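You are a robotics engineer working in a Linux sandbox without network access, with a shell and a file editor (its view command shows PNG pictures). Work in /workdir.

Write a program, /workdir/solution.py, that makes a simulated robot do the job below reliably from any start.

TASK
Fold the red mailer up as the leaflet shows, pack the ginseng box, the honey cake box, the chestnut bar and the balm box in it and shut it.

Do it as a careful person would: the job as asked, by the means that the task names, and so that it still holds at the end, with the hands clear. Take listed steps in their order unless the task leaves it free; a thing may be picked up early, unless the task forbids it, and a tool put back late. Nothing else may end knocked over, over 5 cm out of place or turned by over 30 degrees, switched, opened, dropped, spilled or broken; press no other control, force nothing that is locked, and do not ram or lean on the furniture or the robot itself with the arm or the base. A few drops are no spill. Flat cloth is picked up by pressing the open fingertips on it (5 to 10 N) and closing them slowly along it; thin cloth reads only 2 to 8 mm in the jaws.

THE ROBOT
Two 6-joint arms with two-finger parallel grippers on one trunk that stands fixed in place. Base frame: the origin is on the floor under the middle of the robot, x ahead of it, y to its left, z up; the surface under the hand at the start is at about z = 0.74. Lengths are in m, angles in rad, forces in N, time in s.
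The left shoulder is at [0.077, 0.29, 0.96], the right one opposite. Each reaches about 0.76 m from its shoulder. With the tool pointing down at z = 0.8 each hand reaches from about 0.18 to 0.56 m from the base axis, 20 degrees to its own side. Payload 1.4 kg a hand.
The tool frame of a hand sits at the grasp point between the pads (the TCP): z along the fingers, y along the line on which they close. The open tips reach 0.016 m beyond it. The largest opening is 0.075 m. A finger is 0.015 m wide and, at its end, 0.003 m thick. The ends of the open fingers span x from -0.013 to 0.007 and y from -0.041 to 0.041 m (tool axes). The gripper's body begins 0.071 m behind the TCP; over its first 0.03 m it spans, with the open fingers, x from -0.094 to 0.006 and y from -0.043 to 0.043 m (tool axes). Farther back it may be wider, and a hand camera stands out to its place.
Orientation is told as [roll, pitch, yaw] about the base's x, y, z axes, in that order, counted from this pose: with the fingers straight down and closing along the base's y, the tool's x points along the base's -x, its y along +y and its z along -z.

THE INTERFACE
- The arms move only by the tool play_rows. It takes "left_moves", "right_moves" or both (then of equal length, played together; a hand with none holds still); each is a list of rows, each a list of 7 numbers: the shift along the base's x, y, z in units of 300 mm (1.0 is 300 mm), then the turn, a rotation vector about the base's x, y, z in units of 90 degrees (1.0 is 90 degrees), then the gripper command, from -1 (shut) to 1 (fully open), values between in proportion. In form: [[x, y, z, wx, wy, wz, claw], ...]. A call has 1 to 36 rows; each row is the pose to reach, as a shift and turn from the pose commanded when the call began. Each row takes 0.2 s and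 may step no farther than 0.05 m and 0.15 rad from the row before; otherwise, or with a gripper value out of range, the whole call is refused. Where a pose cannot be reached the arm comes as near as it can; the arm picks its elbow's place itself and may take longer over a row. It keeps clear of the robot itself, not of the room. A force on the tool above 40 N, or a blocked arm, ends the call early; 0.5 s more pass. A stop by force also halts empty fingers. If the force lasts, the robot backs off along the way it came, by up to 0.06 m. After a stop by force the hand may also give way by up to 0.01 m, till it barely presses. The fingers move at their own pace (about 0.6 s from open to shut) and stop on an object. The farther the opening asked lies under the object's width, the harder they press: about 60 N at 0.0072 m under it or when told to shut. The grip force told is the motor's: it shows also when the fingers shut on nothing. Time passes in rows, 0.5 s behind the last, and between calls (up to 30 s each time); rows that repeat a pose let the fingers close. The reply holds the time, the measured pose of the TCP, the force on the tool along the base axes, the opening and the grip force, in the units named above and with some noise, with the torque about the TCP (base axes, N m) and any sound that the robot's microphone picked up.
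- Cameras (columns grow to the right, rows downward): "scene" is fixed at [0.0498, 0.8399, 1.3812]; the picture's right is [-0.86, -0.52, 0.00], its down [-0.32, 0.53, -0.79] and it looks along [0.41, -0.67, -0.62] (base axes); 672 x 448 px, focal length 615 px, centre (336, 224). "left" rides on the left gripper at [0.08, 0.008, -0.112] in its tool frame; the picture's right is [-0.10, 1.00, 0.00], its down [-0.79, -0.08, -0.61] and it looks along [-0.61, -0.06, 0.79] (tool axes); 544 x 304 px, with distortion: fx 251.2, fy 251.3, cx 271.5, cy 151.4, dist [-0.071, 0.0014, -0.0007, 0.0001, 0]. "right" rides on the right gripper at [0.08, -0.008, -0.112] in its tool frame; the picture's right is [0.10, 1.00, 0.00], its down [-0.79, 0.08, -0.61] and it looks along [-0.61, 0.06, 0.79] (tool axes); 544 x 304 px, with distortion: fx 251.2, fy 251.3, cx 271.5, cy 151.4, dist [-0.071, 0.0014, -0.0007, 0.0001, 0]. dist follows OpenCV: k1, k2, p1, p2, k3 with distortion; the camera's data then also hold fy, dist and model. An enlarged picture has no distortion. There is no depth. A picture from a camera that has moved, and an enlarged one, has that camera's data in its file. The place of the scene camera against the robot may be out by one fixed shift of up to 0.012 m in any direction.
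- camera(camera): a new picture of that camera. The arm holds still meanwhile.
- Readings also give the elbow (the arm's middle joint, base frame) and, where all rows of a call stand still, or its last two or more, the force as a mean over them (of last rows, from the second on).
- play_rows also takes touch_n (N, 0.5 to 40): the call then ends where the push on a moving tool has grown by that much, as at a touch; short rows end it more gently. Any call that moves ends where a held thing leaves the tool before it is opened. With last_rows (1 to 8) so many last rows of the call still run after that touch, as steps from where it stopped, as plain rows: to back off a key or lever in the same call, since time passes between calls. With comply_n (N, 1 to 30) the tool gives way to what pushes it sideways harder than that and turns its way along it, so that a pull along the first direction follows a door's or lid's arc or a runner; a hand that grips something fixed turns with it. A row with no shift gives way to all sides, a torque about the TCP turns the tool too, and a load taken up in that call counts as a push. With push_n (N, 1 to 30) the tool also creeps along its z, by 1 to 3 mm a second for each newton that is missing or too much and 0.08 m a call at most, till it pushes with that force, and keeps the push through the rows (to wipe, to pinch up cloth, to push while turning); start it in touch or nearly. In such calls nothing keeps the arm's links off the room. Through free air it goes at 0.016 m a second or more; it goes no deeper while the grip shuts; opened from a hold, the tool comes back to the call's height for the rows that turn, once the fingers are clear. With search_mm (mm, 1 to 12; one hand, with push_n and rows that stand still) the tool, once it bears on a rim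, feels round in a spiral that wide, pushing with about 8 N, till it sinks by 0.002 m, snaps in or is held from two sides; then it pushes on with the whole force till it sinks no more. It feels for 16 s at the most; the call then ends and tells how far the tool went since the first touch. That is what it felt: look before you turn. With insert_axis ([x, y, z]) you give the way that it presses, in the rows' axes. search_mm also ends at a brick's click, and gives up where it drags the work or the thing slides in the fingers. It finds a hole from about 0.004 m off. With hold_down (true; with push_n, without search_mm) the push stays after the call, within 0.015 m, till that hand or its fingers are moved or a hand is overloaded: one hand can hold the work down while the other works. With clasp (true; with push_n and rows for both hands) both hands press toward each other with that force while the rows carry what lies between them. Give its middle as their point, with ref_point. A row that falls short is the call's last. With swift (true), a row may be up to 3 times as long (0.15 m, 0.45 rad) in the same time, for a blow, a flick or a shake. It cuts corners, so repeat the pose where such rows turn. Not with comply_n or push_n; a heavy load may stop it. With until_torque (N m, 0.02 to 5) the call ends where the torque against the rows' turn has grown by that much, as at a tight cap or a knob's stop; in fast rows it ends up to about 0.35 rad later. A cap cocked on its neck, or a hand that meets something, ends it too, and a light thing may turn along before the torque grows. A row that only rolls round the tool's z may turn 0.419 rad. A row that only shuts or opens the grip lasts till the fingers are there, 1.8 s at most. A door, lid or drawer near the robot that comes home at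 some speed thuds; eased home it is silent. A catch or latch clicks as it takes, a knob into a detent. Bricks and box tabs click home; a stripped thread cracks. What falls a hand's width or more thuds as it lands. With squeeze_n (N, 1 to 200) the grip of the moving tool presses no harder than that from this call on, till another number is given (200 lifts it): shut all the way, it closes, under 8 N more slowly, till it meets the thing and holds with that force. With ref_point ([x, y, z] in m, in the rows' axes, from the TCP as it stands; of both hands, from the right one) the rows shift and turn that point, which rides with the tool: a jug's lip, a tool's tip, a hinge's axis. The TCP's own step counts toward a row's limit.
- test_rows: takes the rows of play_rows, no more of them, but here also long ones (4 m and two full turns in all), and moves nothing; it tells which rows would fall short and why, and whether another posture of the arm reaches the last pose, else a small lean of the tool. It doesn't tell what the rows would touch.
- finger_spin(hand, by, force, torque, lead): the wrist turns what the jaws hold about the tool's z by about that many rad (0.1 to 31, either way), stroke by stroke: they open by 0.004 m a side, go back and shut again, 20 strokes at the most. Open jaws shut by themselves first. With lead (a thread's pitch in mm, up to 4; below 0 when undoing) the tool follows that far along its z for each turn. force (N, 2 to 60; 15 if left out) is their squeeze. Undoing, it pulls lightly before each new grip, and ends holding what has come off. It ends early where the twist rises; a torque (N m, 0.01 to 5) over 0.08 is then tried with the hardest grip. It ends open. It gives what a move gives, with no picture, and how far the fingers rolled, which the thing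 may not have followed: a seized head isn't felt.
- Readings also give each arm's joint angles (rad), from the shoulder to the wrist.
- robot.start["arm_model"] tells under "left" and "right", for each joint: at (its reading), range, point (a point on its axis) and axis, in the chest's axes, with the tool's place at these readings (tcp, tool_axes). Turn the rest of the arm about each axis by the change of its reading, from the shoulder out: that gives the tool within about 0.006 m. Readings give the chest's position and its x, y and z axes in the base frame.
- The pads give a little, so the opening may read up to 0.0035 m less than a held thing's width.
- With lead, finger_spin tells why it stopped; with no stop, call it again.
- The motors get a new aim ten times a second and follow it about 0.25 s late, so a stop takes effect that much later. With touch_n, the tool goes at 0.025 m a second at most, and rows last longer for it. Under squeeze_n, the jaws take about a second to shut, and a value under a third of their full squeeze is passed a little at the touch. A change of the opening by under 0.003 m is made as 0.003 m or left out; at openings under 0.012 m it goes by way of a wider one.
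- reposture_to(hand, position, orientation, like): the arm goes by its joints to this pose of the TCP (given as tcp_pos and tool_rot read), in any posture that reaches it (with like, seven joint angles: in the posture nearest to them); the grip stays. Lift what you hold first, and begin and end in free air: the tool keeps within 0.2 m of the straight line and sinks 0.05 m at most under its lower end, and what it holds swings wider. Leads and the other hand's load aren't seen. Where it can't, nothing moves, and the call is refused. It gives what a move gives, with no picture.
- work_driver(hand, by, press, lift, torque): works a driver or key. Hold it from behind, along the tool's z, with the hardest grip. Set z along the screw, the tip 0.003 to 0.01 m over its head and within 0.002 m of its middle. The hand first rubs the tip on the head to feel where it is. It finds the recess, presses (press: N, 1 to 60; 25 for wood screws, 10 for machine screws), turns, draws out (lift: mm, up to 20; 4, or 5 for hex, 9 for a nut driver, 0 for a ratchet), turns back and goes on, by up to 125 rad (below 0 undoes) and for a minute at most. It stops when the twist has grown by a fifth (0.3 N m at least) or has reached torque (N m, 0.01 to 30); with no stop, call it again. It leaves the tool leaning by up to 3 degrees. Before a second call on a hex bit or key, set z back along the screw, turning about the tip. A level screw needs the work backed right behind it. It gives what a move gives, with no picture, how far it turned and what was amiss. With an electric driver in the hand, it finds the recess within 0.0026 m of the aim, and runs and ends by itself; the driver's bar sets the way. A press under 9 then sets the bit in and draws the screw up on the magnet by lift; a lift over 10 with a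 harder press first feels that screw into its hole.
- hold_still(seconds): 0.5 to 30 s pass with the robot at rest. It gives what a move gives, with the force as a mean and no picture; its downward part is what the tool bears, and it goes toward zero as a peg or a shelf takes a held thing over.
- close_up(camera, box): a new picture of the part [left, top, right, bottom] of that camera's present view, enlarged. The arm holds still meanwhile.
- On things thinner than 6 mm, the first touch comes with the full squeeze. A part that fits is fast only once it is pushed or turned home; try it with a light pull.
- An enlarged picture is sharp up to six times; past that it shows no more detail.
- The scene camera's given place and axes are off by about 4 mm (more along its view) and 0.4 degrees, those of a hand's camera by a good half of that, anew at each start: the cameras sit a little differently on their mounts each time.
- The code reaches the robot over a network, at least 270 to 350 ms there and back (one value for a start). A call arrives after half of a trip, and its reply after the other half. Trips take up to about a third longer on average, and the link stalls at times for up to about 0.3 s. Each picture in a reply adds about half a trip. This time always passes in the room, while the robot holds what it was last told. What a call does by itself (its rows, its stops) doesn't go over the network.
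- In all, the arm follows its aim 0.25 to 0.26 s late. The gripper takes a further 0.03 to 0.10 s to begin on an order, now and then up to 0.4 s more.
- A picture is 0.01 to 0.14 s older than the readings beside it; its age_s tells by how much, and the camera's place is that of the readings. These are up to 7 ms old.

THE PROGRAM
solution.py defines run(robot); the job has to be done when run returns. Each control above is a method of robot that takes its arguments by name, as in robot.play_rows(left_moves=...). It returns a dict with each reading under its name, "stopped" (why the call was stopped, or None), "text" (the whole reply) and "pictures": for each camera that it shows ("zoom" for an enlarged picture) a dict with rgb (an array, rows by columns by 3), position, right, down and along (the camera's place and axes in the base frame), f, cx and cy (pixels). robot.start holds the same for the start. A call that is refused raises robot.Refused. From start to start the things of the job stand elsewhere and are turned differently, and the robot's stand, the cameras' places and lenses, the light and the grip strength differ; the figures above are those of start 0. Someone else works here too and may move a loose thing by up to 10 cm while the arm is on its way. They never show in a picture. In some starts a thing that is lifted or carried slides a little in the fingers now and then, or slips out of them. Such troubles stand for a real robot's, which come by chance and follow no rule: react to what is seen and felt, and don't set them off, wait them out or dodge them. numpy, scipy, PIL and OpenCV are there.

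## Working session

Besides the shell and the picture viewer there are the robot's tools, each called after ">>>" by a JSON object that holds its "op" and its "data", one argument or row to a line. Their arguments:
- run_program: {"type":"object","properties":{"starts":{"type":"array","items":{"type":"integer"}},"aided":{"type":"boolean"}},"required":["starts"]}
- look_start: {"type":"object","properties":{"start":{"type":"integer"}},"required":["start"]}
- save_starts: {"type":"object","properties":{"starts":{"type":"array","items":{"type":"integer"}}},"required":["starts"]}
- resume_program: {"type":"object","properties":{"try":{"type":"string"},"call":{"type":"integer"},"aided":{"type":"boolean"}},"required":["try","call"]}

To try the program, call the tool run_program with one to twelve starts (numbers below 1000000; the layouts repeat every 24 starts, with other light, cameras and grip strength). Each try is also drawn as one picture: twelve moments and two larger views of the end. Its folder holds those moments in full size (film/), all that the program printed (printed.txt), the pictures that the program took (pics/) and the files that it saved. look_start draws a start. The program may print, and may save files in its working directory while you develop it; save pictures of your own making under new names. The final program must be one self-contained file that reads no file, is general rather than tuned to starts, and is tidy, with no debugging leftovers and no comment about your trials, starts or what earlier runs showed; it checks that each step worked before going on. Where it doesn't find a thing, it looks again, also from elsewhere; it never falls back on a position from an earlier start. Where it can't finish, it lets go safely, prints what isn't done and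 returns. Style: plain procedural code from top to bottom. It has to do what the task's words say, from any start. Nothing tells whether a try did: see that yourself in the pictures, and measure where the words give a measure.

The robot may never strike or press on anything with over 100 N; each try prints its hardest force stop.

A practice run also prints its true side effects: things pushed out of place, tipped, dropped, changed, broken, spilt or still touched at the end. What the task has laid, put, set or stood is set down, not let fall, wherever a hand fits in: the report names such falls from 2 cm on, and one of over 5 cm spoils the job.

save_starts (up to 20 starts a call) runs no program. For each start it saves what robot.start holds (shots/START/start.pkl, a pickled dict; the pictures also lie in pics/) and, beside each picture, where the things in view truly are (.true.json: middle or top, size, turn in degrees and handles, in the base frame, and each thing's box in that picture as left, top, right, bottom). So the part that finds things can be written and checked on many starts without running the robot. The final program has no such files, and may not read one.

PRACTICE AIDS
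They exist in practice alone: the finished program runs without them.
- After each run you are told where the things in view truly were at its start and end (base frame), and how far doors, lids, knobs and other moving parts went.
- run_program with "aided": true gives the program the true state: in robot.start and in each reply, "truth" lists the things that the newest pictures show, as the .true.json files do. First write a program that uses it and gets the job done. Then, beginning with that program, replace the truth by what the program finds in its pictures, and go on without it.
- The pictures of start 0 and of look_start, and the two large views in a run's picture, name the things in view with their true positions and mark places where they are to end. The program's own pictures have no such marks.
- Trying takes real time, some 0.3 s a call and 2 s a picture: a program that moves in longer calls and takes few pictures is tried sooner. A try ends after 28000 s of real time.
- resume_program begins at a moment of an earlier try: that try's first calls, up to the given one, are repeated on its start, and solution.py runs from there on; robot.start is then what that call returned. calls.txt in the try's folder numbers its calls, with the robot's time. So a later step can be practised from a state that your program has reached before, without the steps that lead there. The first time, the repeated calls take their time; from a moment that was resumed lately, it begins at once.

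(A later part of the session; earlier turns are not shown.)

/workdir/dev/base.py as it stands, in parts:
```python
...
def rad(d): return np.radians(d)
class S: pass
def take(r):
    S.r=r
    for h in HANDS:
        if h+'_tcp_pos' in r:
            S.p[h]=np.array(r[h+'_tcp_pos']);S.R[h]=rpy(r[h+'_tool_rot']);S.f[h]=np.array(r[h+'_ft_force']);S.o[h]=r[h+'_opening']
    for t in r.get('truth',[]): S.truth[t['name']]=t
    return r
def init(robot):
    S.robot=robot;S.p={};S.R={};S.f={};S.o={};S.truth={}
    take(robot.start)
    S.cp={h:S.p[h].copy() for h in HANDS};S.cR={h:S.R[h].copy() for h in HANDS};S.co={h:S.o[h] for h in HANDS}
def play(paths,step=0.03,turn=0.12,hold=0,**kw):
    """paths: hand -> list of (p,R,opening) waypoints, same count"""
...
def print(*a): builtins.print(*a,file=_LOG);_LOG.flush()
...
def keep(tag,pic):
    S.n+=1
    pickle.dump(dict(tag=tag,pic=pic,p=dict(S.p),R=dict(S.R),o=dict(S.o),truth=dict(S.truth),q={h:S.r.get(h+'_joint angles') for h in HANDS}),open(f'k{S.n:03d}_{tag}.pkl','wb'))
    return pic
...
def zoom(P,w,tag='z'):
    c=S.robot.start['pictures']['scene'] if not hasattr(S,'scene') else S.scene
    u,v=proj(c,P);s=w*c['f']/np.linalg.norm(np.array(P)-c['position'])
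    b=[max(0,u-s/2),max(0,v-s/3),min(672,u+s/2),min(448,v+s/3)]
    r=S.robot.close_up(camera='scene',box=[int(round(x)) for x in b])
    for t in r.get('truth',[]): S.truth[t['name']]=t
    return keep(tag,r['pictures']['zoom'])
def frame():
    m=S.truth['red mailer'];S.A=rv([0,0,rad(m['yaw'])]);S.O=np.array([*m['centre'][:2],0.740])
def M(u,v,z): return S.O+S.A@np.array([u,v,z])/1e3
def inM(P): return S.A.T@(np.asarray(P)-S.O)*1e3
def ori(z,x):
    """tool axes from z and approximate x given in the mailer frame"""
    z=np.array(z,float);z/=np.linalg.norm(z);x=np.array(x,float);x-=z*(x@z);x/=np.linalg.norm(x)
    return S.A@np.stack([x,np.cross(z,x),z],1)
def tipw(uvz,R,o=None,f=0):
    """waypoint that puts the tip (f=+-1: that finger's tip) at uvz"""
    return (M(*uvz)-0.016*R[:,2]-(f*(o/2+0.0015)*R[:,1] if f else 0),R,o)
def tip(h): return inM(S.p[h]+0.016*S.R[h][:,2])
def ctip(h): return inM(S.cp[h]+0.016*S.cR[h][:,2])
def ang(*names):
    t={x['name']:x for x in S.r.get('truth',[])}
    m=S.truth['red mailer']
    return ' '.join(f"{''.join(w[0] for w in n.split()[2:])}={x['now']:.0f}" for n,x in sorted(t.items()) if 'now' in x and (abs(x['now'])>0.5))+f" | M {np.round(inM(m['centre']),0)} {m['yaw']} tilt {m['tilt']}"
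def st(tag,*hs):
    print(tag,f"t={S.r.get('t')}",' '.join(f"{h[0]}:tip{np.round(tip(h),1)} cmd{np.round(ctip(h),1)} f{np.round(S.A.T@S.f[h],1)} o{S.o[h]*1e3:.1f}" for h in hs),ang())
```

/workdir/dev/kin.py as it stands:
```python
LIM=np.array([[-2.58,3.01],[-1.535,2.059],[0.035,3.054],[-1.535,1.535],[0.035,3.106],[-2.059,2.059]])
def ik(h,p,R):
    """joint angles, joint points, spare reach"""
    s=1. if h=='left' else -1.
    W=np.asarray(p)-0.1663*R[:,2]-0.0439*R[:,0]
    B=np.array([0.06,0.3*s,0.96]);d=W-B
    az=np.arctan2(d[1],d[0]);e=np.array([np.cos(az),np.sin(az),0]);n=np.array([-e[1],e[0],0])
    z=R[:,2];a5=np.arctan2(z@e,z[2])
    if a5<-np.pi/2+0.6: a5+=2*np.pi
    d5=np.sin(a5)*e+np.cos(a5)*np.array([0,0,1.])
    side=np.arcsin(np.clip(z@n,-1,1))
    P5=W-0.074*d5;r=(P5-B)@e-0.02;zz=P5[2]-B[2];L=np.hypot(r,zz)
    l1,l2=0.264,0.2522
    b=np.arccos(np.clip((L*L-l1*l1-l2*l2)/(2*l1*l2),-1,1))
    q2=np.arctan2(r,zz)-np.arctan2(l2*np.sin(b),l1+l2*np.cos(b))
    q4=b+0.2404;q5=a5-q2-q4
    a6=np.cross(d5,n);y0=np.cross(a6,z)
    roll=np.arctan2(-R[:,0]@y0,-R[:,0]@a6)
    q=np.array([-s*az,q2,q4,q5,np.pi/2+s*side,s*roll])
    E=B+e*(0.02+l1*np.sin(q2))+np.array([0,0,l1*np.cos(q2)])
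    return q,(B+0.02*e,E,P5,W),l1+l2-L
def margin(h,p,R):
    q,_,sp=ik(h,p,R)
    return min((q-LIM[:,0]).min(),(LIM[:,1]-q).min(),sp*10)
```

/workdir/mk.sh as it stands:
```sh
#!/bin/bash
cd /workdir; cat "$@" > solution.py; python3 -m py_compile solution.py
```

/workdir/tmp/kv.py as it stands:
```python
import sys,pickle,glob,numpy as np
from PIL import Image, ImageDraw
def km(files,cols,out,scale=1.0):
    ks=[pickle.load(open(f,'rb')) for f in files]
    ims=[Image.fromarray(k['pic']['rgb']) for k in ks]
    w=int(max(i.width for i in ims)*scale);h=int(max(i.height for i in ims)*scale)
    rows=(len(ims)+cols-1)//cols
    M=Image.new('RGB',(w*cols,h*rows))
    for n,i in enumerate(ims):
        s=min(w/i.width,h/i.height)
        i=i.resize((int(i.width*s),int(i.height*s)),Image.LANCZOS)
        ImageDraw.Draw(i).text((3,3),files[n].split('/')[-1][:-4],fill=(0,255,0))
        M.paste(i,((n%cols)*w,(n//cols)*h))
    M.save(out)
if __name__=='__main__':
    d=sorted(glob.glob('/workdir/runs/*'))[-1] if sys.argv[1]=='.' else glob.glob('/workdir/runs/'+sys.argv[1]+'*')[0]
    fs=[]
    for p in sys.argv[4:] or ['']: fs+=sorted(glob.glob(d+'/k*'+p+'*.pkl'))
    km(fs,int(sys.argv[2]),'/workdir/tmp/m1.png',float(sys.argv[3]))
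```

>>> {"op": "run_program", "data": {
  "starts": [14],
  "aided": true
}}

```text
start 14: the program ran to its end; ended at 31 s after 22 calls; force stops 0; side effects: new year box is still touched; picture: runs/007_start14/film.png
truly, at the start (base frame, m): red mailer middle [0.371, -0.005, 0.741], turned -87.0 degrees; ginseng box middle [0.35, 0.323, 0.749], turned 115.0 degrees; red mailer inside top [0.374, -0.004, 0.743], turned -87.0 degrees; honey cake box middle [0.474, 0.348, 0.749], turned -3.0 degrees; chestnut bar middle [0.419, -0.356, 0.748], turned -17.0 degrees; balm box middle [0.591, -0.282, 0.749], turned -93.0 degrees; red mailer right front ear middle [0.281, -0.144, 0.741], turned to -0.0 degrees (shut 90.0, open 0.0); red mailer left front ear middle [0.267, 0.125, 0.741], turned to -0.0 degrees (shut 90.0, open 0.0); red mailer left outer wall middle [0.363, 0.135, 0.741], turned to 0.0 degrees (shut 90.0, open 0.0); red mailer right outer wall middle [0.378, -0.144, 0.741], turned to 0.0 degrees (shut 90.0, open 0.0); red mailer left wall top middle [0.361, 0.17, 0.741], turned to 0.0 degrees (shut 90.0, open 0.0); red mailer right wall top middle [0.38, -0.179, 0.741], turned to 0.0 degrees (shut 90.0, open 0.0); red mailer left inner wall middle [0.359, 0.204, 0.741], turned to 0.0 degrees (shut 90.0, open 0.0); red mailer right inner wall middle [0.382, -0.214, 0.741], turned to 0.0 degrees (shut 90.0, open 0.0); red mailer front wall middle [0.273, -0.01, 0.741], turned to 0.0 degrees (shut 90.0, open 0.0); red mailer left back ear middle [0.46, 0.135, 0.741], turned to 0.0 degrees (shut 90.0, open 0.0)
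truly, at the end (base frame, m): red mailer middle [0.37, -0.005, 0.741], turned -87.0 degrees; ginseng box middle [0.35, 0.323, 0.749], turned 115.0 degrees; red mailer inside top [0.374, -0.005, 0.743], turned -87.0 degrees; honey cake box middle [0.474, 0.348, 0.749], turned -3.0 degrees; chestnut bar middle [0.419, -0.356, 0.748], turned -17.0 degrees; balm box middle [0.591, -0.282, 0.749], turned -93.0 degrees; red mailer right outer wall middle [0.378, -0.145, 0.741], turned to 0.0 degrees (shut 90.0, open 0.0); red mailer left inner wall middle [0.359, 0.204, 0.742], turned to 0.0 degrees (shut 90.0, open 0.0); red mailer right wall top middle [0.38, -0.18, 0.741], turned to -0.0 degrees (shut 90.0, open 0.0); red mailer left wall top middle [0.361, 0.17, 0.742], turned to -0.0 degrees (shut 90.0, open 0.0); red mailer right back ear middle [0.474, -0.134, 0.742], turned to 0.0 degrees (shut 90.0, open 0.0); red mailer right front ear middle [0.281, -0.145, 0.742], turned to 0.0 degrees (shut 90.0, open 0.0); red mailer back wall middle [0.468, 0.0, 0.741], turned to 0.0 degrees (shut 90.0, open 0.0); red mailer front wall middle [0.273, -0.01, 0.742], turned to 0.0 degrees (shut 90.0, open 0.0); red mailer left outer wall middle [0.363, 0.135, 0.742], turned to 0.0 degrees (shut 90.0, open 0.0); red mailer right inner wall middle [0.381, -0.214, 0.741], turned to -0.0 degrees (shut 90.0, open 0.0)
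truly, parts that move: red mailer right front ear turns from 90 (shut) to 0 (open) degrees: -0 at the start, -0 to -0 on the way, 0 at the end; red mailer left front ear turns from 90 (shut) to 0 (open) degrees: -0 at the start, -0 to -0 on the way, -0 at the end; red mailer left outer wall turns from 90 (shut) to 0 (open) degrees: 0 at the start, 0 to 0 on the way, 0 at the end; red mailer right outer wall turns from 90 (shut) to 0 (open) degrees: 0 at the start, 0 to 0 on the way, 0 at the end; red mailer left wall top turns from 90 (shut) to 0 (open) degrees: 0 at the start, 0 to 0 on the way, -0 at the end; red mailer right wall top turns from 90 (shut) to 0 (open) degrees: 0 at the start, 0 to 0 on the way, -0 at the end; red mailer left inner wall turns from 90 (shut) to 0 (open) degrees: 0 at the start, 0 to 0 on the way, 0 at the end; red mailer right inner wall turns from 90 (shut) to 0 (open) degrees: 0 at the start, 0 to 0 on the way, -0 at the end
```

```bash
cd /workdir; d=$(ls -d runs/* | tail -1); cat $d/log.txt | cut -c1-260; python3 tmp/kv.py . 3 0.8
```

```text
STOPPED stopped in row 2 (right hand): the force on the tool changed by as muc []
touch t=6.0 r:tip[47.4 -0.4  5.9] cmd[47.4 -0.4  5.9] f[ 0.3 -0.   2.1] o0.0  | M [0. 0. 1.] -87.0 tilt 0
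press t=7.0 r:tip[47.5 -0.3  5.5] cmd[47.4 -0.4  3.9] f[1.1 1.1 4. ] o0.0  | M [0. 0. 1.] -87.0 tilt 0
press t=8.1 r:tip[47.5 -0.4  4.9] cmd[47.4 -0.4  1.9] f[0.8 0.7 5.2] o0.0  | M [0. 0. 1.] -87.0 tilt 0
press t=9.1 r:tip[47.1 -1.4  4.1] cmd[47.4 -0.4 -0.1] f[1.6 0.9 6.7] o0.0  | M [0. 0. 1.] -87.0 tilt 0
press t=10.2 r:tip[47.1 -1.5  3.6] cmd[47.4 -0.4 -2.1] f[ 2.3  0.4 11.8] o0.0  | M [0. 0. 1.] -87.0 tilt 0
STOPPED stopped in row 2 (left hand): the force on the tool changed by as much []
touch t=12.8 l:tip[-254.7   -1.    -0.2] cmd[-254.7   -1.    -0.2] f[0.2 0.8 0.5] o0.0  | M [-0. -1.  1.] -87.0 tilt 0
STOPPED stopped in row 9 (left hand): the force on the tool changed by as much []
edge t=15.3 l:tip[-240.3   -1.4   -1.8] cmd[-240.3   -1.4   -1.8] f[ 0.4 -0.6  0. ] o0.0  | M [-0. -1.  1.] -87.0 tilt 0
arc3 t=17.3 l:tip[-237.2    0.5    6.5] cmd[-238.2    0.     6.6] f[-0.8  0.6  0.6] o0.0 r:tip[46.6 -1.1  6.1] cmd[47.4 -0.4 -2.1] f[ 1.1 -0.4  1.3] o0.0  | M [-0. -1.  1.] -87.0 tilt 0
arc6 t=18.5 l:tip[-236.7    0.6   13.5] cmd[-237.6    0.    13.4] f[-0.1  0.7 -0.6] o0.0 r:tip[46.6 -1.1  6.1] cmd[47.4 -0.4 -2.1] f[0.7 0.1 0.5] o0.0  | M [-0. -1.  1.] -87.0 tilt 0
arc10 t=20.4 l:tip[-235.7    1.6   22.9] cmd[-236.4    0.    22.4] f[-0.7 -0.6 -0.7] o0.0 r:tip[46.6 -1.1  6.1] cmd[47.4 -0.4 -2.1] f[0.7 1.1 1.4] o0.0  | M [-0. -1.  1.] -87.0 tilt 0
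arc15 t=21.9 l:tip[-229.9    1.8   32.7] cmd[-230.5   -0.    32.5] f[-0.3  0.8 -0.5] o0.0 r:tip[46.6 -1.1  6.1] cmd[47.4 -0.4 -2.1] f[-0.2  0.1  0.5] o0.0  | M [-0. -1.  1.] -87.0 tilt 0
arc20 t=23.3 l:tip[-224.2    1.6   42.3] cmd[-223.9   -0.    41.9] f[ 0.5  0.1 -1.2] o0.0 r:tip[46.6 -1.1  6.1] cmd[47.4 -0.4 -2.1] f[-0.3 -0.1  0.4] o0.0  | M [-0. -1.  1.] -87.0 tilt 0
arc30 t=25.9 l:tip[-208.2    1.7   58.1] cmd[-208.8    0.    57.8] f[-0.2 -0.4  0.2] o0.0 r:tip[46.6 -1.1  6.1] cmd[47.4 -0.4 -2.1] f[0.1 0.5 1.3] o0.0  | M [-0. -1.  1.] -87.0 tilt 0
arc40 t=27.9 l:tip[-191.1    0.6   70.9] cmd[-191.8    0.    69.9] f[-0.6  1.3 -0.2] o0.0 r:tip[46.6 -1.1  6.1] cmd[47.4 -0.4 -2.1] f[-0.9  0.4  1.4] o0.0  | M [-0. -1.  1.] -87.0 tilt 0
away t=30.0 l:tip[-261.6    3.    30.8] cmd[-260.   -0.   30.] f[ 0.1  0.6 -0.2] o0.0  | M [-0. -1.  1.] -87.0 tilt 0
```

View /workdir/tmp/m1.png

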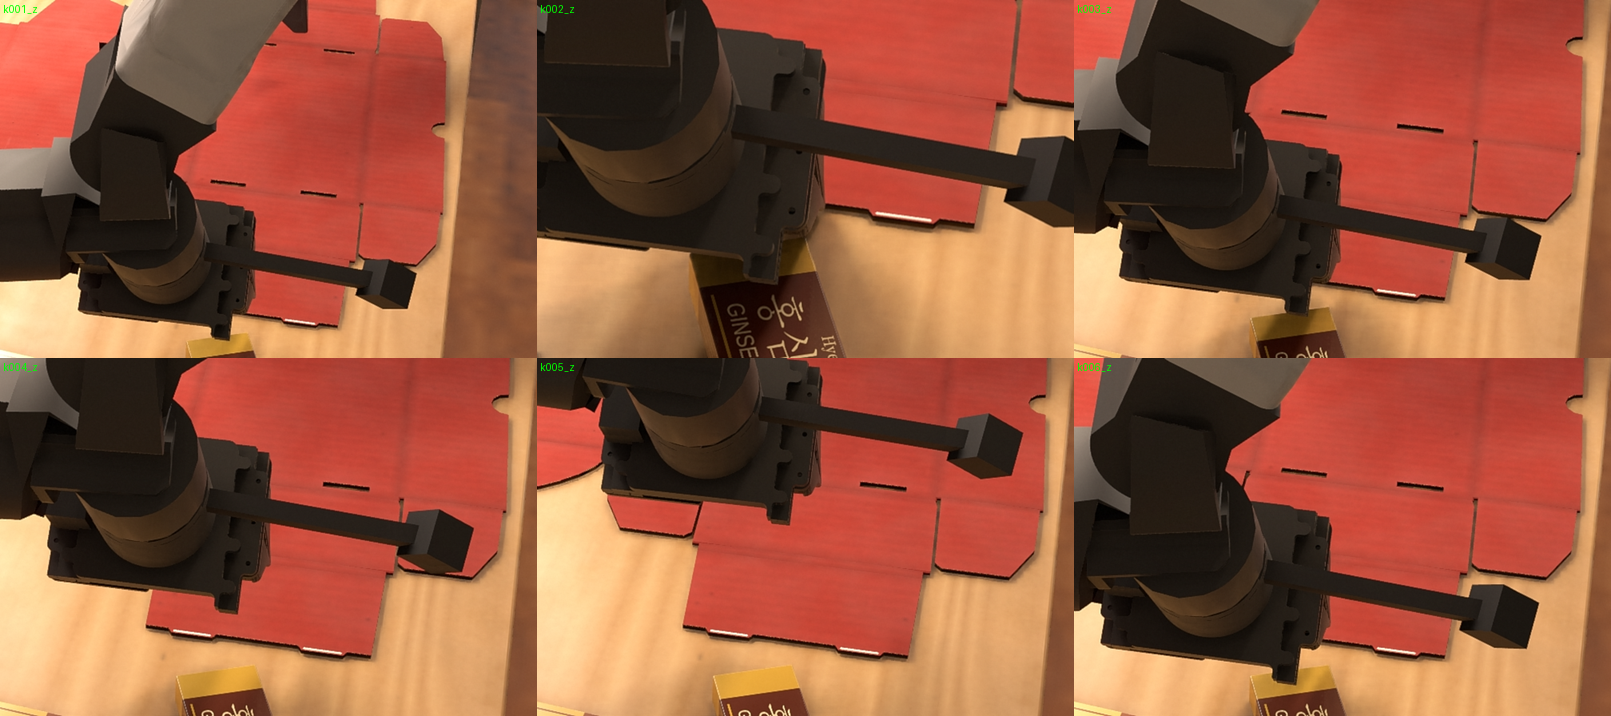

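```bash
cd /workdir
cat >> dev/base.py <<'E'
def sync(h): S.cp[h],S.cR[h]=S.p[h].copy(),S.R[h].copy()
def hzoom(h,box=(172,60,372,190),tag='hz'):
    r=S.robot.close_up(camera=h,box=list(box))
    for t in r.get('truth',[]): S.truth[t['name']]=t
    return keep(tag,r['pictures']['zoom'])
def hold(h,n):
    r=play({h:[(None,None,None)]},hold=5,push_n=n,hold_down=True);sync(h);return r
E
cat > dev/e3.py <<'E'
def run(robot):
    init(robot);frame()
    Rr=ori([-0.3,0,-1],[0,-1,0]);Rl=ori([np.tan(rad(35)),0,-1],[0,-1,0])
    play({'right':[tipw((50,0,12),Rr,0.0)],'left':[tipw((-255,0,30),Rl,0.03)]},hold=2)
    zoom(M(-130,0,40),0.4)
    play({'right':[tipw((50,0,-10),Rr,0.0)]},touch_n=4);st('touch','right')
    r=hold('right',15);st('hold','right');print(r['text'][-300:])
    for tilt,o,dz,du in ((20,0.03,0,4),(45,0.03,-2,6),(5,0.03,0,4),(60,0.03,-3,8)):
        print('---',tilt,o,dz,du)
        Rl=ori([np.tan(rad(tilt)),0,-1],[0,-1,0])
        play({'left':[tipw((-255,0,30),Rl,o,1),tipw((-252,0,8),Rl,o,1)]})
        play({'left':[tipw((-252,0,-10),Rl,o,1)]},touch_n=3);st('touch','left','right')
        z0=inM(S.p['left']+0.016*Rl[:,2]+(o/2+0.0015)*Rl[:,1])[2];print('z0',z0)
        play({'left':[tipw((-241+du,0,z0+dz),Rl,o,1)]},step=0.004);st('edge','left','right')
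        hzoom('left',tag=f'edge{tilt}')
        play({'left':[tipw((-241+du,0,z0+8),Rl,o,1)]},step=0.002);st('up','left','right')
        play({'left':[tipw((-241+du+10,0,z0+12),Rl,o,1)]},step=0.002);st('in','left','right')
        hzoom('left',tag=f'in{tilt}')
        play({'left':[tipw((-258,0,z0+14),Rl,o,1)]},step=0.01);st('out','left')
E
./mk.sh dev/base.py dev/kin.py dev/e3.py
```

```text
(no output)
```

>>> {"op": "run_program", "data": {
  "starts": [14],
  "aided": true
}}

```text
start 14: the program ran to its end; ended at 55 s after 36 calls; force stops 0; side effects: new year box is still touched; picture: runs/008_start14/film.png
truly, at the start (base frame, m): red mailer middle [0.371, -0.005, 0.741], turned -87.0 degrees; ginseng box middle [0.35, 0.323, 0.749], turned 115.0 degrees; red mailer inside top [0.374, -0.004, 0.743], turned -87.0 degrees; honey cake box middle [0.474, 0.348, 0.749], turned -3.0 degrees; chestnut bar middle [0.419, -0.356, 0.748], turned -17.0 degrees; balm box middle [0.591, -0.282, 0.749], turned -93.0 degrees; red mailer right front ear middle [0.281, -0.144, 0.741], turned to -0.0 degrees (shut 90.0, open 0.0); red mailer left front ear middle [0.267, 0.125, 0.741], turned to -0.0 degrees (shut 90.0, open 0.0); red mailer left outer wall middle [0.363, 0.135, 0.741], turned to 0.0 degrees (shut 90.0, open 0.0); red mailer right outer wall middle [0.378, -0.144, 0.741], turned to 0.0 degrees (shut 90.0, open 0.0); red mailer left wall top middle [0.361, 0.17, 0.741], turned to 0.0 degrees (shut 90.0, open 0.0); red mailer right wall top middle [0.38, -0.179, 0.741], turned to 0.0 degrees (shut 90.0, open 0.0); red mailer left inner wall middle [0.359, 0.204, 0.741], turned to 0.0 degrees (shut 90.0, open 0.0); red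 mailer right inner wall middle [0.382, -0.214, 0.741], turned to 0.0 degrees (shut 90.0, open 0.0); red mailer front wall middle [0.273, -0.01, 0.741], turned to 0.0 degrees (shut 90.0, open 0.0); red mailer left back ear middle [0.46, 0.135, 0.741], turned to 0.0 degrees (shut 90.0, open 0.0)
truly, at the end (base frame, m): red mailer middle [0.37, -0.004, 0.741], turned -87.0 degrees; ginseng box middle [0.35, 0.321, 0.749], turned 115.0 degrees; red mailer inside top [0.374, -0.004, 0.743], turned -87.0 degrees; honey cake box middle [0.474, 0.348, 0.749], turned -3.0 degrees; chestnut bar middle [0.419, -0.356, 0.748], turned -17.0 degrees; balm box middle [0.591, -0.282, 0.749], turned -93.0 degrees; red mailer left inner wall middle [0.359, 0.205, 0.742], turned to 0.0 degrees (shut 90.0, open 0.0); red mailer right outer wall middle [0.378, -0.144, 0.741], turned to 0.0 degrees (shut 90.0, open 0.0); red mailer left wall top middle [0.361, 0.171, 0.741], turned to -0.0 degrees (shut 90.0, open 0.0); red mailer right wall top middle [0.379, -0.179, 0.742], turned to -0.0 degrees (shut 90.0, open 0.0); red mailer right back ear middle [0.474, -0.134, 0.741], turned to 0.0 degrees (shut 90.0, open 0.0); red mailer right front ear middle [0.281, -0.144, 0.742], turned to 0.0 degrees (shut 90.0, open 0.0); red mailer back wall middle [0.468, 0.001, 0.741], turned to 0.0 degrees (shut 90.0, open 0.0); red mailer front wall middle [0.273, -0.009, 0.741], turned to 0.0 degrees (shut 90.0, open 0.0); red mailer left outer wall middle [0.363, 0.136, 0.741], turned to 0.0 degrees (shut 90.0, open 0.0); red mailer right inner wall middle [0.381, -0.213, 0.742], turned to -0.0 degrees (shut 90.0, open 0.0)
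truly, parts that move: red mailer right front ear turns from 90 (shut) to 0 (open) degrees: -0 at the start, -0 to -0 on the way, 0 at the end; red mailer left front ear turns from 90 (shut) to 0 (open) degrees: -0 at the start, -0 to -0 on the way, -0 at the end; red mailer left outer wall turns from 90 (shut) to 0 (open) degrees: 0 at the start, 0 to 0 on the way, 0 at the end; red mailer right outer wall turns from 90 (shut) to 0 (open) degrees: 0 at the start, 0 to 0 on the way, 0 at the end; red mailer left wall top turns from 90 (shut) to 0 (open) degrees: 0 at the start, 0 to 0 on the way, -0 at the end; red mailer right wall top turns from 90 (shut) to 0 (open) degrees: 0 at the start, 0 to 0 on the way, -0 at the end; red mailer left inner wall turns from 90 (shut) to 0 (open) degrees: 0 at the start, 0 to 0 on the way, 0 at the end; red mailer right inner wall turns from 90 (shut) to 0 (open) degrees: 0 at the start, 0 to 0 on the way, -0 at the end
```

```bash
cd /workdir; d=$(ls -d runs/* | tail -1); grep -v STOPPED $d/log.txt | cut -c1-260; python3 tmp/kv.py . 4 0.6 edge in
```

```text
touch t=4.8 r:tip[47.  -1.6  5.9] cmd[47.  -1.6  5.9] f[0.1 0.7 2.5] o0.0  | M [0. 0. 1.] -87.0 tilt 0
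hold t=6.9 r:tip[45.8 -2.8  3.1] cmd[45.8 -2.8  3.1] f[ 4.7  1.  15.2] o0.0  | M [-0. -1.  1.] -87.0 tilt 0
ger_force: 41.1
right_joint angles: [0.504, 0.775, 0.0, 1.714, 0.531, 1.304, 0.475]
right_elbow: [0.239, -0.201, 1.1491]
right joints allow a turn about the tool's z of: [1.571, -2.618]
chest position: [0.0001, -0.0, 0.96]
chest axes: [[1.0, 0.0, 0.0001], [0.0, 1.0, 0.0001], [-0.0001, -0.0001, 1.0]]
--- 20 0.03 0 4
touch t=10.2 l:tip[-235.5    0.3    3.6] cmd[-235.5    0.3    3.6] f[-0.8  1.4  2.1] o30.0 r:tip[45.7 -2.8  3.1] cmd[45.8 -2.8  3.1] f[ 3.7  2.  14.9] o0.0  | M [-0. -1.  1.] -87.0 tilt 0
z0 -2.0784142974480386
edge t=11.9 l:tip[-233.3    0.2    3.1] cmd[-221.5    0.     3.6] f[-4.7  0.9  6.4] o30.2 r:tip[45.8 -2.8  3.1] cmd[45.8 -2.8  3.1] f[ 4.1  1.7 15.2] o0.0  | M [-0. -1.  1.] -87.0 tilt 0
up t=14.2 l:tip[-225.1    0.7   11.6] cmd[-221.5    0.    11.6] f[ 0.3 -0.5 -0.1] o30.0 r:tip[45.7 -2.8  3.1] cmd[45.8 -2.8  3.1] f[ 4.4  1.  15.4] o0.0  | M [-0. -1.  1.] -87.0 tilt 0
in t=16.2 l:tip[-214.9   -0.3   15.1] cmd[-211.5    0.    15.6] f[ 0.2 -0.5  0.2] o30.0 r:tip[45.7 -2.9  3.1] cmd[45.8 -2.8  3.1] f[ 4.1  1.4 14.7] o0.0  | M [-0. -1.  1.] -87.0 tilt 0
out t=18.4 l:tip[-245.2   -0.6   16.7] cmd[-242.5    0.    17.6] f[-0.  -0.5  0.1] o30.0  | M [-1. -1.  1.] -87.0 tilt 0
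--- 45 0.03 -2 6
touch t=21.7 l:tip[-241.7   -2.2   15.8] cmd[-241.7   -2.2   15.8] f[-0.2  0.6 -0.1] o30.0 r:tip[45.6 -2.9  3.1] cmd[45.8 -2.8  3.1] f[ 4.9  2.3 15. ] o0.0  | M [-1. -1.  1.] -87.0 tilt 0
z0 4.119029611437285
edge t=23.6 l:tip[-224.9    1.9   12.3] cmd[-223.3   -0.    13.8] f[ 0.3 -0.2  0.1] o30.0 r:tip[45.6 -2.9  3.1] cmd[45.8 -2.8  3.1] f[ 3.8  1.2 15.7] o0.0  | M [-1. -1.  1.] -87.0 tilt 0
up t=26.1 l:tip[-224.9    1.7   21.2] cmd[-223.3   -0.    23.8] f[ 0.6 -0.3 -0.5] o30.0 r:tip[45.5 -2.9  3.1] cmd[45.8 -2.8  3.1] f[ 4.3  2.6 15.3] o0.0  | M [-1. -1.  1.] -87.0 tilt 0
in t=28.2 l:tip[-215.6    1.6   25.4] cmd[-213.3   -0.    27.8] f[ 0.1  1.4 -0.8] o30.0 r:tip[45.4 -3.   3.1] cmd[45.8 -2.8  3.1] f[ 4.4  1.8 14.1] o0.0  | M [-1. -1.  1.] -87.0 tilt 0
out t=30.3 l:tip[-247.5    1.3   28.8] cmd[-246.3    0.    29.8] f[-0.2 -0.9 -0.5] o30.0  | M [-1. -1.  1.] -87.0 tilt 0
--- 5 0.03 0 4
touch t=34.1 l:tip[-238.    -0.2    0.1] cmd[-238.    -0.2    0.1] f[-0.1  0.   1.3] o30.0 r:tip[45.3 -3.   3.1] cmd[45.8 -2.8  3.1] f[ 4.2  2.8 15.5] o0.0  | M [-1. -1.  1.] -87.0 tilt 0
z0 -1.3771849248042087
edge t=36.1 l:tip[-226.2    1.2    0.1] cmd[-220.6   -0.     0.1] f[-3.3  1.7  4.6] o29.8 r:tip[45.4 -3.   3.1] cmd[45.8 -2.8  3.1] f[ 3.1  1.4 14.7] o0.0  | M [-1. -1.  1.] -87.0 tilt 0
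up t=38.5 l:tip[-220.5    2.7    6.6] cmd[-220.6   -0.     8.1] f[ 0.5  0.6 -1.1] o30.0 r:tip[45.3 -3.   3.1] cmd[45.8 -2.8  3.1] f[ 4.1  2.6 16.1] o0.0  | M [-1. -1.  1.] -87.0 tilt 0
in t=40.5 l:tip[-210.7    2.9   11.1] cmd[-210.6   -0.    12.1] f[ 0.6 -1.3  0.2] o30.0 r:tip[45.3 -3.   3.1] cmd[45.8 -2.8  3.1] f[ 3.7  0.9 14.1] o0.0  | M [-1. -1.  1.] -87.0 tilt 0
out t=42.6 l:tip[-241.2    2.8   13.5] cmd[-241.6    0.    14.1] f[0.4 0.5 0.4] o30.0  | M [-1. -1.  1.] -87.0 tilt 0
--- 60 0.03 -3 8
touch t=46.6 l:tip[-243.1    2.3   21.9] cmd[-243.1    2.3   21.9] f[-0.2  0.6 -1.1] o30.0 r:tip[45.2 -3.1  3.1] cmd[45.8 -2.8  3.1] f[ 4.3  2.1 15.5] o0.0  | M [-1. -1.  1.] -87.0 tilt 0
z0 7.510580837556844
edge t=48.5 l:tip[-222.5   -0.    17.9] cmd[-224.7   -0.    18.8] f[-0.3  0.7  0.7] o30.0 r:tip[45.2 -3.1  3.1] cmd[45.8 -2.8  3.1] f[ 3.6  2.3 15. ] o0.0  | M [-1. -1.  1.] -87.0 tilt 0
up t=51.0 l:tip[-223.7    0.7   27.2] cmd[-224.7   -0.    29.8] f[-0.6  0.  -0.2] o30.0 r:tip[45.2 -3.1  3.1] cmd[45.8 -2.8  3.1] f[ 3.2  1.4 15.2] o0.0  | M [-1. -1.  1.] -87.0 tilt 0
in t=53.1 l:tip[-214.1   -0.8   31.3] cmd[-214.7   -0.    33.8] f[ 0.3 -0.3 -0.6] o30.0 r:tip[45.2 -3.1  3.2] cmd[45.8 -2.8  3.1] f[ 3.6  2.  14.7] o0.0  | M [-1. -1.  1.] -87.0 tilt 0
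out t=55.2 l:tip[-247.5    1.2   36.5] cmd[-249.7   -0.    35.8] f[ 0.2 -0.   1. ] o30.0  | M [-1. -1.  1.] -87.0 tilt 0
```

View /workdir/tmp/m1.png

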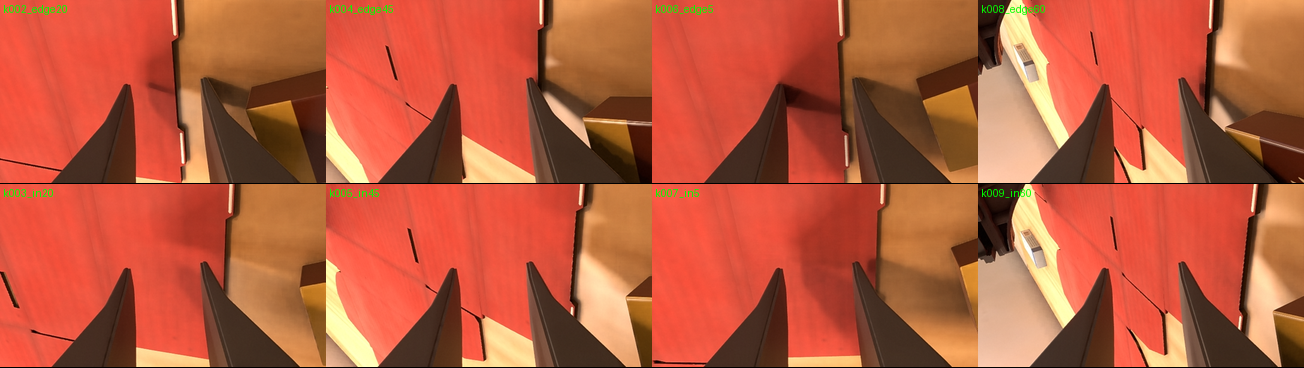

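```bash
cd /workdir; cat > dev/e3.py <<'E'
def ftip(h,f): return inM(S.p[h]+0.016*S.R[h][:,2]+f*(S.o[h]/2+0.0015)*S.R[h][:,1])
def sf(tag,h,f): print(tag,np.round(ftip(h,f),1),'lag',np.round(tip(h)-ctip(h),1),'F',np.round(S.A.T@S.f[h],1),ang())
def run(robot):
    init(robot);frame()
    Rr=ori([-0.3,0,-1],[0,-1,0]);Rl=ori([np.tan(rad(35)),0,-1],[0,-1,0])
    play({'right':[tipw((50,0,12),Rr,0.0)],'left':[tipw((-255,0,30),Rl,0.03)]},hold=2)
    zoom(M(-130,0,40),0.4)
    play({'right':[tipw((50,0,-10),Rr,0.0)]},touch_n=4)
    r=hold('right',15)
    for tilt,o,dz,du in ((20,0.03,1.5,7),(45,0.03,1,7),(10,0.03,1.5,7),(60,0.03,0,8),(30,0.03,1,12)):
        print('---',tilt,o,dz,du)
        Rl=ori([np.tan(rad(tilt)),0,-1],[0,-1,0])
        play({'left':[tipw((-255,0,30),Rl,o,1),tipw((-248,0,8),Rl,o,1)]})
        play({'left':[tipw((-248,0,-10),Rl,o,1)]},touch_n=2,step=0.003);sf('touch','left',1)
        z0=ftip('left',1)[2]
        play({'left':[tipw((-247,0,z0+dz),Rl,o,1),tipw((-241+du,0,z0+dz),Rl,o,1)]},step=0.003);sf('edge','left',1)
        hzoom('left',(222,90,352,177),tag=f'edge{tilt}')
        play({'left':[tipw((-241+du,0,z0+5),Rl,o,1)]},step=0.002);sf('up','left',1)
        play({'left':[tipw((-241+du,0,z0+10),Rl,o,1)]},step=0.002);sf('up','left',1)
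        play({'left':[tipw((-241+du+10,0,z0+14),Rl,o,1)]},step=0.002);sf('in','left',1)
        hzoom('left',(222,90,352,177),tag=f'in{tilt}')
        play({'left':[tipw((-258,0,z0+14),Rl,o,1)]},step=0.01);sf('out','left',1)
E
./mk.sh dev/base.py dev/kin.py dev/e3.py
```

```text
(no output)
```

>>> {"op": "run_program", "data": {
  "starts": [18],
  "aided": true
}}

```text
start 18: the program ran to its end; ended at 73 s after 49 calls; force stops 0; side effects: new year box is still touched; picture: runs/009_start18/film.png
truly, at the start (base frame, m): red mailer middle [0.317, -0.143, 0.741], turned -85.0 degrees; ginseng box middle [0.324, 0.3, 0.749], turned 167.0 degrees; red mailer inside top [0.321, -0.142, 0.743], turned -85.0 degrees; honey cake box middle [0.441, 0.139, 0.749], turned 179.0 degrees; chestnut bar middle [0.555, -0.375, 0.748], turned -54.0 degrees; balm box middle [0.381, -0.444, 0.749], turned 13.0 degrees; red mailer right outer wall middle [0.329, -0.282, 0.741], turned to 0.0 degrees (shut 90.0, open 0.0); red mailer right front ear middle [0.232, -0.285, 0.741], turned to -0.0 degrees (shut 90.0, open 0.0); red mailer right wall top middle [0.331, -0.317, 0.741], turned to 0.0 degrees (shut 90.0, open 0.0); red mailer right inner wall middle [0.334, -0.351, 0.741], turned to 0.0 degrees (shut 90.0, open 0.0); red mailer right back ear middle [0.425, -0.269, 0.741], turned to 0.0 degrees (shut 90.0, open 0.0); red mailer front wall middle [0.22, -0.151, 0.741], turned to 0.0 degrees (shut 90.0, open 0.0); red mailer back wall middle [0.415, -0.135, 0.741], turned to -0.0 degrees (shut 90.0, open 0.0); red mailer right lid wing middle [0.522, -0.247, 0.741], turned to 0.0 degrees (shut 90.0, open 0.0); red mailer left front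 ear middle [0.209, -0.016, 0.741], turned to -0.0 degrees (shut 90.0, open 0.0); red mailer lid middle [0.511, -0.127, 0.741], turned to -0.0 degrees (shut 90.0, open 0.0)
truly, at the end (base frame, m): red mailer middle [0.317, -0.145, 0.741], turned -85.0 degrees; ginseng box middle [0.324, 0.3, 0.749], turned 167.0 degrees; red mailer inside top [0.321, -0.145, 0.743], turned -85.0 degrees; honey cake box middle [0.441, 0.139, 0.749], turned 179.0 degrees; chestnut bar middle [0.555, -0.375, 0.748], turned -54.0 degrees; balm box middle [0.381, -0.444, 0.749], turned 13.0 degrees; red mailer left inner wall middle [0.299, 0.063, 0.743], turned to 1.3 degrees (shut 90.0, open 0.0); red mailer right outer wall middle [0.328, -0.285, 0.742], turned to 0.1 degrees (shut 90.0, open 0.0); red mailer left wall top middle [0.302, 0.029, 0.742], turned to 1.2 degrees (shut 90.0, open 0.0); red mailer back wall middle [0.414, -0.137, 0.741], turned to 0.0 degrees (shut 90.0, open 0.0); red mailer front wall middle [0.219, -0.153, 0.742], turned to 0.1 degrees (shut 90.0, open 0.0); red mailer right wall top middle [0.331, -0.319, 0.742], turned to -0.0 degrees (shut 90.0, open 0.0); red mailer left outer wall middle [0.305, -0.005, 0.742], turned to 0.1 degrees (shut 90.0, open 0.0); red mailer right back ear middle [0.424, -0.271, 0.742], turned to 0.0 degrees (shut 90.0, open 0.0); red mailer right front ear middle [0.231, -0.287, 0.742], turned to 0.0 degrees (shut 90.0, open 0.0); red mailer right inner wall middle [0.334, -0.353, 0.742], turned to -0.0 degrees (shut 90.0, open 0.0)
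truly, parts that move: red mailer right outer wall turns from 90 (shut) to 0 (open) degrees: 0 at the start, 0 to 0.1 on the way, 0.1 at the end; red mailer right front ear turns from 90 (shut) to 0 (open) degrees: -0 at the start, -0 to -0 on the way, 0 at the end; red mailer right wall top turns from 90 (shut) to 0 (open) degrees: 0 at the start, 0 to 0 on the way, -0 at the end; red mailer right inner wall turns from 90 (shut) to 0 (open) degrees: 0 at the start, 0 to 0 on the way, -0 at the end; red mailer right back ear turns from 90 (shut) to 0 (open) degrees: 0 at the start, 0 to 0 on the way, 0 at the end; red mailer front wall turns from 90 (shut) to 0 (open) degrees: 0 at the start, 0 to 0.1 on the way, 0.1 at the end; red mailer back wall turns from 90 (shut) to 0 (open) degrees: -0 at the start, -0 to -0 on the way, 0 at the end; red mailer right lid wing turns from 90 (shut) to 0 (open) degrees: 0 at the start, 0 to 0 on the way, 0 at the end
```

```bash
cd /workdir; d=$(ls -d runs/* | tail -1); grep -v STOPPED $d/log.txt | cut -c1-160; python3 tmp/kv.py . 5 0.55 edge in
```

```text
--- 20 0.03 1.5 7
touch [-248.6    0.7    3.1] lag [0. 0. 0.] F [-0.6  0.2  1.9]  | M [0. 0. 1.] -85.0 tilt 0
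edge [-233.6    0.3    4.7] lag [0.3 0.4 0.1] F [-0.1 -0.9 -0.6]  | M [0. 0. 1.] -85.0 tilt 0
up [-233.2   -0.4    8.2] lag [ 0.8 -0.4  0.1] F [-0.4  0.7 -0.1]  | M [0. 0. 1.] -85.0 tilt 0
up [-233.2    0.7   12.2] lag [ 0.8  0.8 -1. ] F [ 0.2  0.5 -0.8]  | M [0. 0. 1.] -85.0 tilt 0
in [-223.6    1.2   17.4] lag [0.4 1.3 0.3] F [ 0.4 -0.3  0.4]  | M [0. 0. 1.] -85.0 tilt 0
out [-258.5    0.9   16.1] lag [-0.5  1.  -1.1] F [ 0.9  0.2 -0.3]  | M [0. 0. 1.] -85.0 tilt 0
--- 45 0.03 1 7
touch [-248.1    0.9    5.6] lag [0. 0. 0.] F [ 0.6  0.7 -0.1]  | M [0. 0. 1.] -85.0 tilt 0
edge [-236.3   -0.3    6.4] lag [-2.2 -0.3 -0.2] F [-2.2 -0.3  1.3]  | M [0. 0. 1.] -85.0 tilt 0
up [-235.8   -1.1    7.9] lag [-1.7 -1.2 -2.8] F [ 1.4 -0.3 -0.7]  | M [0. 0. 1.] -85.0 tilt 0
up [-235.     0.2   13.3] lag [-1.   0.1 -2.4] F [-0.3  1.7 -1.4]  | M [0. 0. 1.] -85.0 tilt 0
in [-224.6   -0.8   18.5] lag [-0.7 -0.9 -1.1] F [-0.1  0.   0.6]  | M [0. 0. 1.] -85.0 tilt 0
out [-257.6   -0.3   18.5] lag [ 0.4 -0.3 -1.2] F [ 0.3  0.7 -1.7]  | M [0. 0. 1.] -85.0 tilt 0
--- 10 0.03 1.5 7
touch [-247.9    0.1    1.6] lag [0. 0. 0.] F [-0.6 -0.9  2. ]  | M [0. 0. 1.] -85.0 tilt 0
edge [-233.8    1.     2.3] lag [ 0.1  1.  -0.7] F [-1.6 -1.   1. ]  | M [-1.  0.  1.] -85.0 tilt 0
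up [-233.4   -0.4    4.4] lag [ 0.6 -0.4 -2.2] F [-0.1  0.8 -1.2]  | M [-1.  0.  1.] -85.0 tilt 0
up [-233.2   -1.    10.5] lag [ 0.7 -1.  -1.1] F [ 1.1  1.1 -0.4]  | M [-1.  0.  1.] -85.0 tilt 0
in [-222.5   -0.8   16.5] lag [ 1.4 -0.8  1. ] F [-0.8 -1.1  0.2]  | M [-1.  0.  1.] -85.0 tilt 0
out [-257.9   -0.4   13.9] lag [ 0.1 -0.3 -1.8] F [ 0.3  0.4 -0.6]  | M [-1.  0.  1.] -85.0 tilt 0
--- 60 0.03 0 8
touch [-247.2    0.2    6.9] lag [0. 0. 0.] F [ 0.1  0.8 -0.9]  | M [-1.  0.  1.] -85.0 tilt 0
edge [-236.7   -2.1    6.7] lag [-3.5 -1.8 -0.2] F [-13.5   1.5   7.4]  | M [0. 0. 1.] -85.0 tilt 0
up [-237.2   -1.1    8.4] lag [-3.8 -0.9 -3.6] F [-4.5  1.1 -0.9]  | M [0. 0. 1.] -85.0 tilt 0
up [-237.1   -1.    13.7] lag [-3.6 -0.9 -3.2] F [-5.3  1.7 -0.8] liw=1 low=1 lwt=1 | M [0. 0. 1.] -85.0 tilt 0
in [-233.9   -1.6    8.4] lag [ -9.8  -1.3 -13. ] F [-9.6  0.3 -0.3]  | M [ 2. -0.  1.] -85.0 tilt 0
out [-259.6   -0.4   20.8] lag [-1.5 -0.3 -0.2] F [-0.1 -0.5 -0.9] liw=1 lwt=1 | M [ 2. -0.  1.] -85.0 tilt 0
--- 30 0.03 1 12
touch [-248.8   -1.4    4.4] lag [0. 0. 0.] F [0.7 1.1 0.1] liw=1 lwt=1 | M [ 2. -0.  1.] -85.0 tilt 0
edge [-233.5    0.     4.1] lag [-4.3  0.1 -1.6] F [-6.5 -0.   9. ] liw=1 lwt=1 | M [ 2. -0.  1.] -85.0 tilt 0
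up [-231.3   -0.2    6.2] lag [-2.1 -0.2 -3.5] F [-0.1  1.3 -0.1] liw=1 low=1 lwt=1 | M [ 2. -0.  1.] -85.0 tilt 0
up [-231.7    0.5   10.9] lag [-2.6  0.5 -3.8] F [ 0.6 -0.6 -0.9] liw=1 low=3 lwt=1 | M [ 2. -0.  1.] -85.0 tilt 0
in [-230.    -0.1   12.7] lag [-10.4  -0.2  -6.4] F [-3.7 -0.3 -0.5] liw=1 low=3 lwt=2 | M [ 2. -0.  1.] -85.0 tilt 0
out [-259.7   -0.4   16. ] lag [-1.6 -0.4 -2.6] F [-0.7  0.8 -1. ] liw=1 lwt=1 | M [ 2. -0.  1.] -85.0 tilt 0
```

View /workdir/tmp/m1.png

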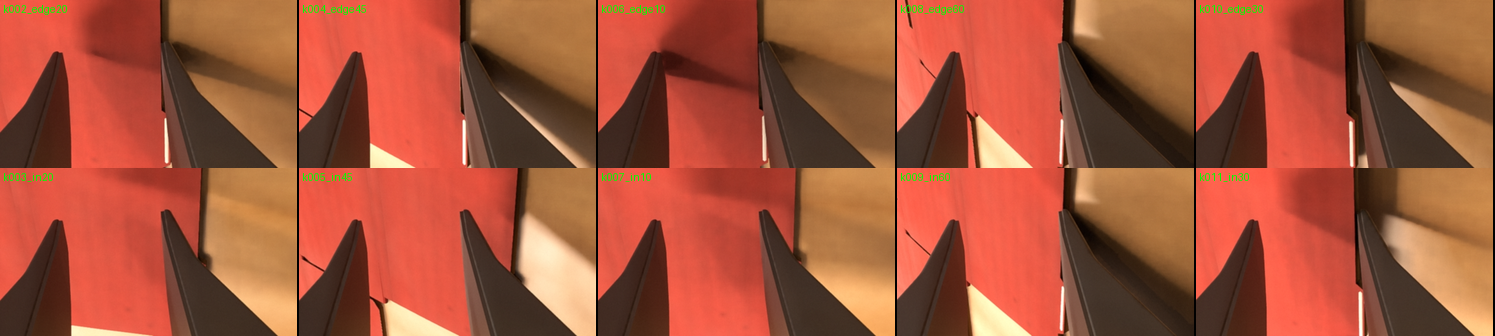

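```bash
cd /workdir
cat >> dev/base.py <<'E'
def ftip(h,f=0): return inM(S.p[h]+0.016*S.R[h][:,2]+f*(S.o[h]/2+0.0015)*S.R[h][:,1])
def sf(tag,h,f=0): print(tag,np.round(ftip(h,f),1),'lag',np.round(tip(h)-ctip(h),1),'F',np.round(S.A.T@S.f[h],1),ang())
E
cat > dev/e3.py <<'E'
def run(robot):
    init(robot);frame()
    Rr=ori([-0.3,0,-1],[0,-1,0]);Rl=ori([np.tan(rad(15)),0,-1],[0,-1,0]);o=0.
    play({'right':[tipw((70,0,12),Rr,0.0)],'left':[tipw((-248,0,30),Rl,o)]},hold=2)
    zoom(M(-130,0,40),0.4)
    play({'right':[tipw((70,0,-10),Rr,0.0)]},touch_n=4)
    r=hold('right',15)
    play({'left':[tipw((-248,0,8),Rl,o)]})
    play({'left':[tipw((-248,0,-10),Rl,o)]},touch_n=2,step=0.003);sf('touch','left')
    z0=tip('left')[2]
    play({'left':[tipw((-247,0,z0+1),Rl,o),tipw((-230,0,z0+1),Rl,o)]},step=0.003);sf('edge','left')
    def P(a,r): return (-108.3+5-r*np.cos(rad(a)),0,z0+1+r*np.sin(rad(a)))
    for a in (5,10,20,30,45):
        play({'left':[tipw(P(a,126),Rl,o)]},step=0.004);sf(f'arc{a}','left')
    zoom(M(-130,0,40),0.4)
    R2=ori([np.tan(rad(50)),0,-1],[0,-1,0])
    play({'left':[tipw(P(45,90),R2,o)]},step=0.008);sf('in','left')
    play({'left':[tipw(P(45,55),R2,o)]},step=0.008);sf('in','left')
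    zoom(M(-130,0,40),0.4)
    for a in (60,90,110,130):
        play({'left':[tipw(P(a,55),R2,o)]},step=0.008);sf(f'push{a}','left')
        play({'left':[tipw(P(a-25,55),R2,o)]},step=0.008);sf(f'back','left')
        play({'left':[tipw(P(25,55),R2,o)]},step=0.008);sf(f'back','left')
    zoom(M(-130,0,40),0.4)
    take(robot.hold_still(seconds=5));sf('wait','left')
E
./mk.sh dev/base.py dev/kin.py dev/e3.py
```

```text
(no output)
```

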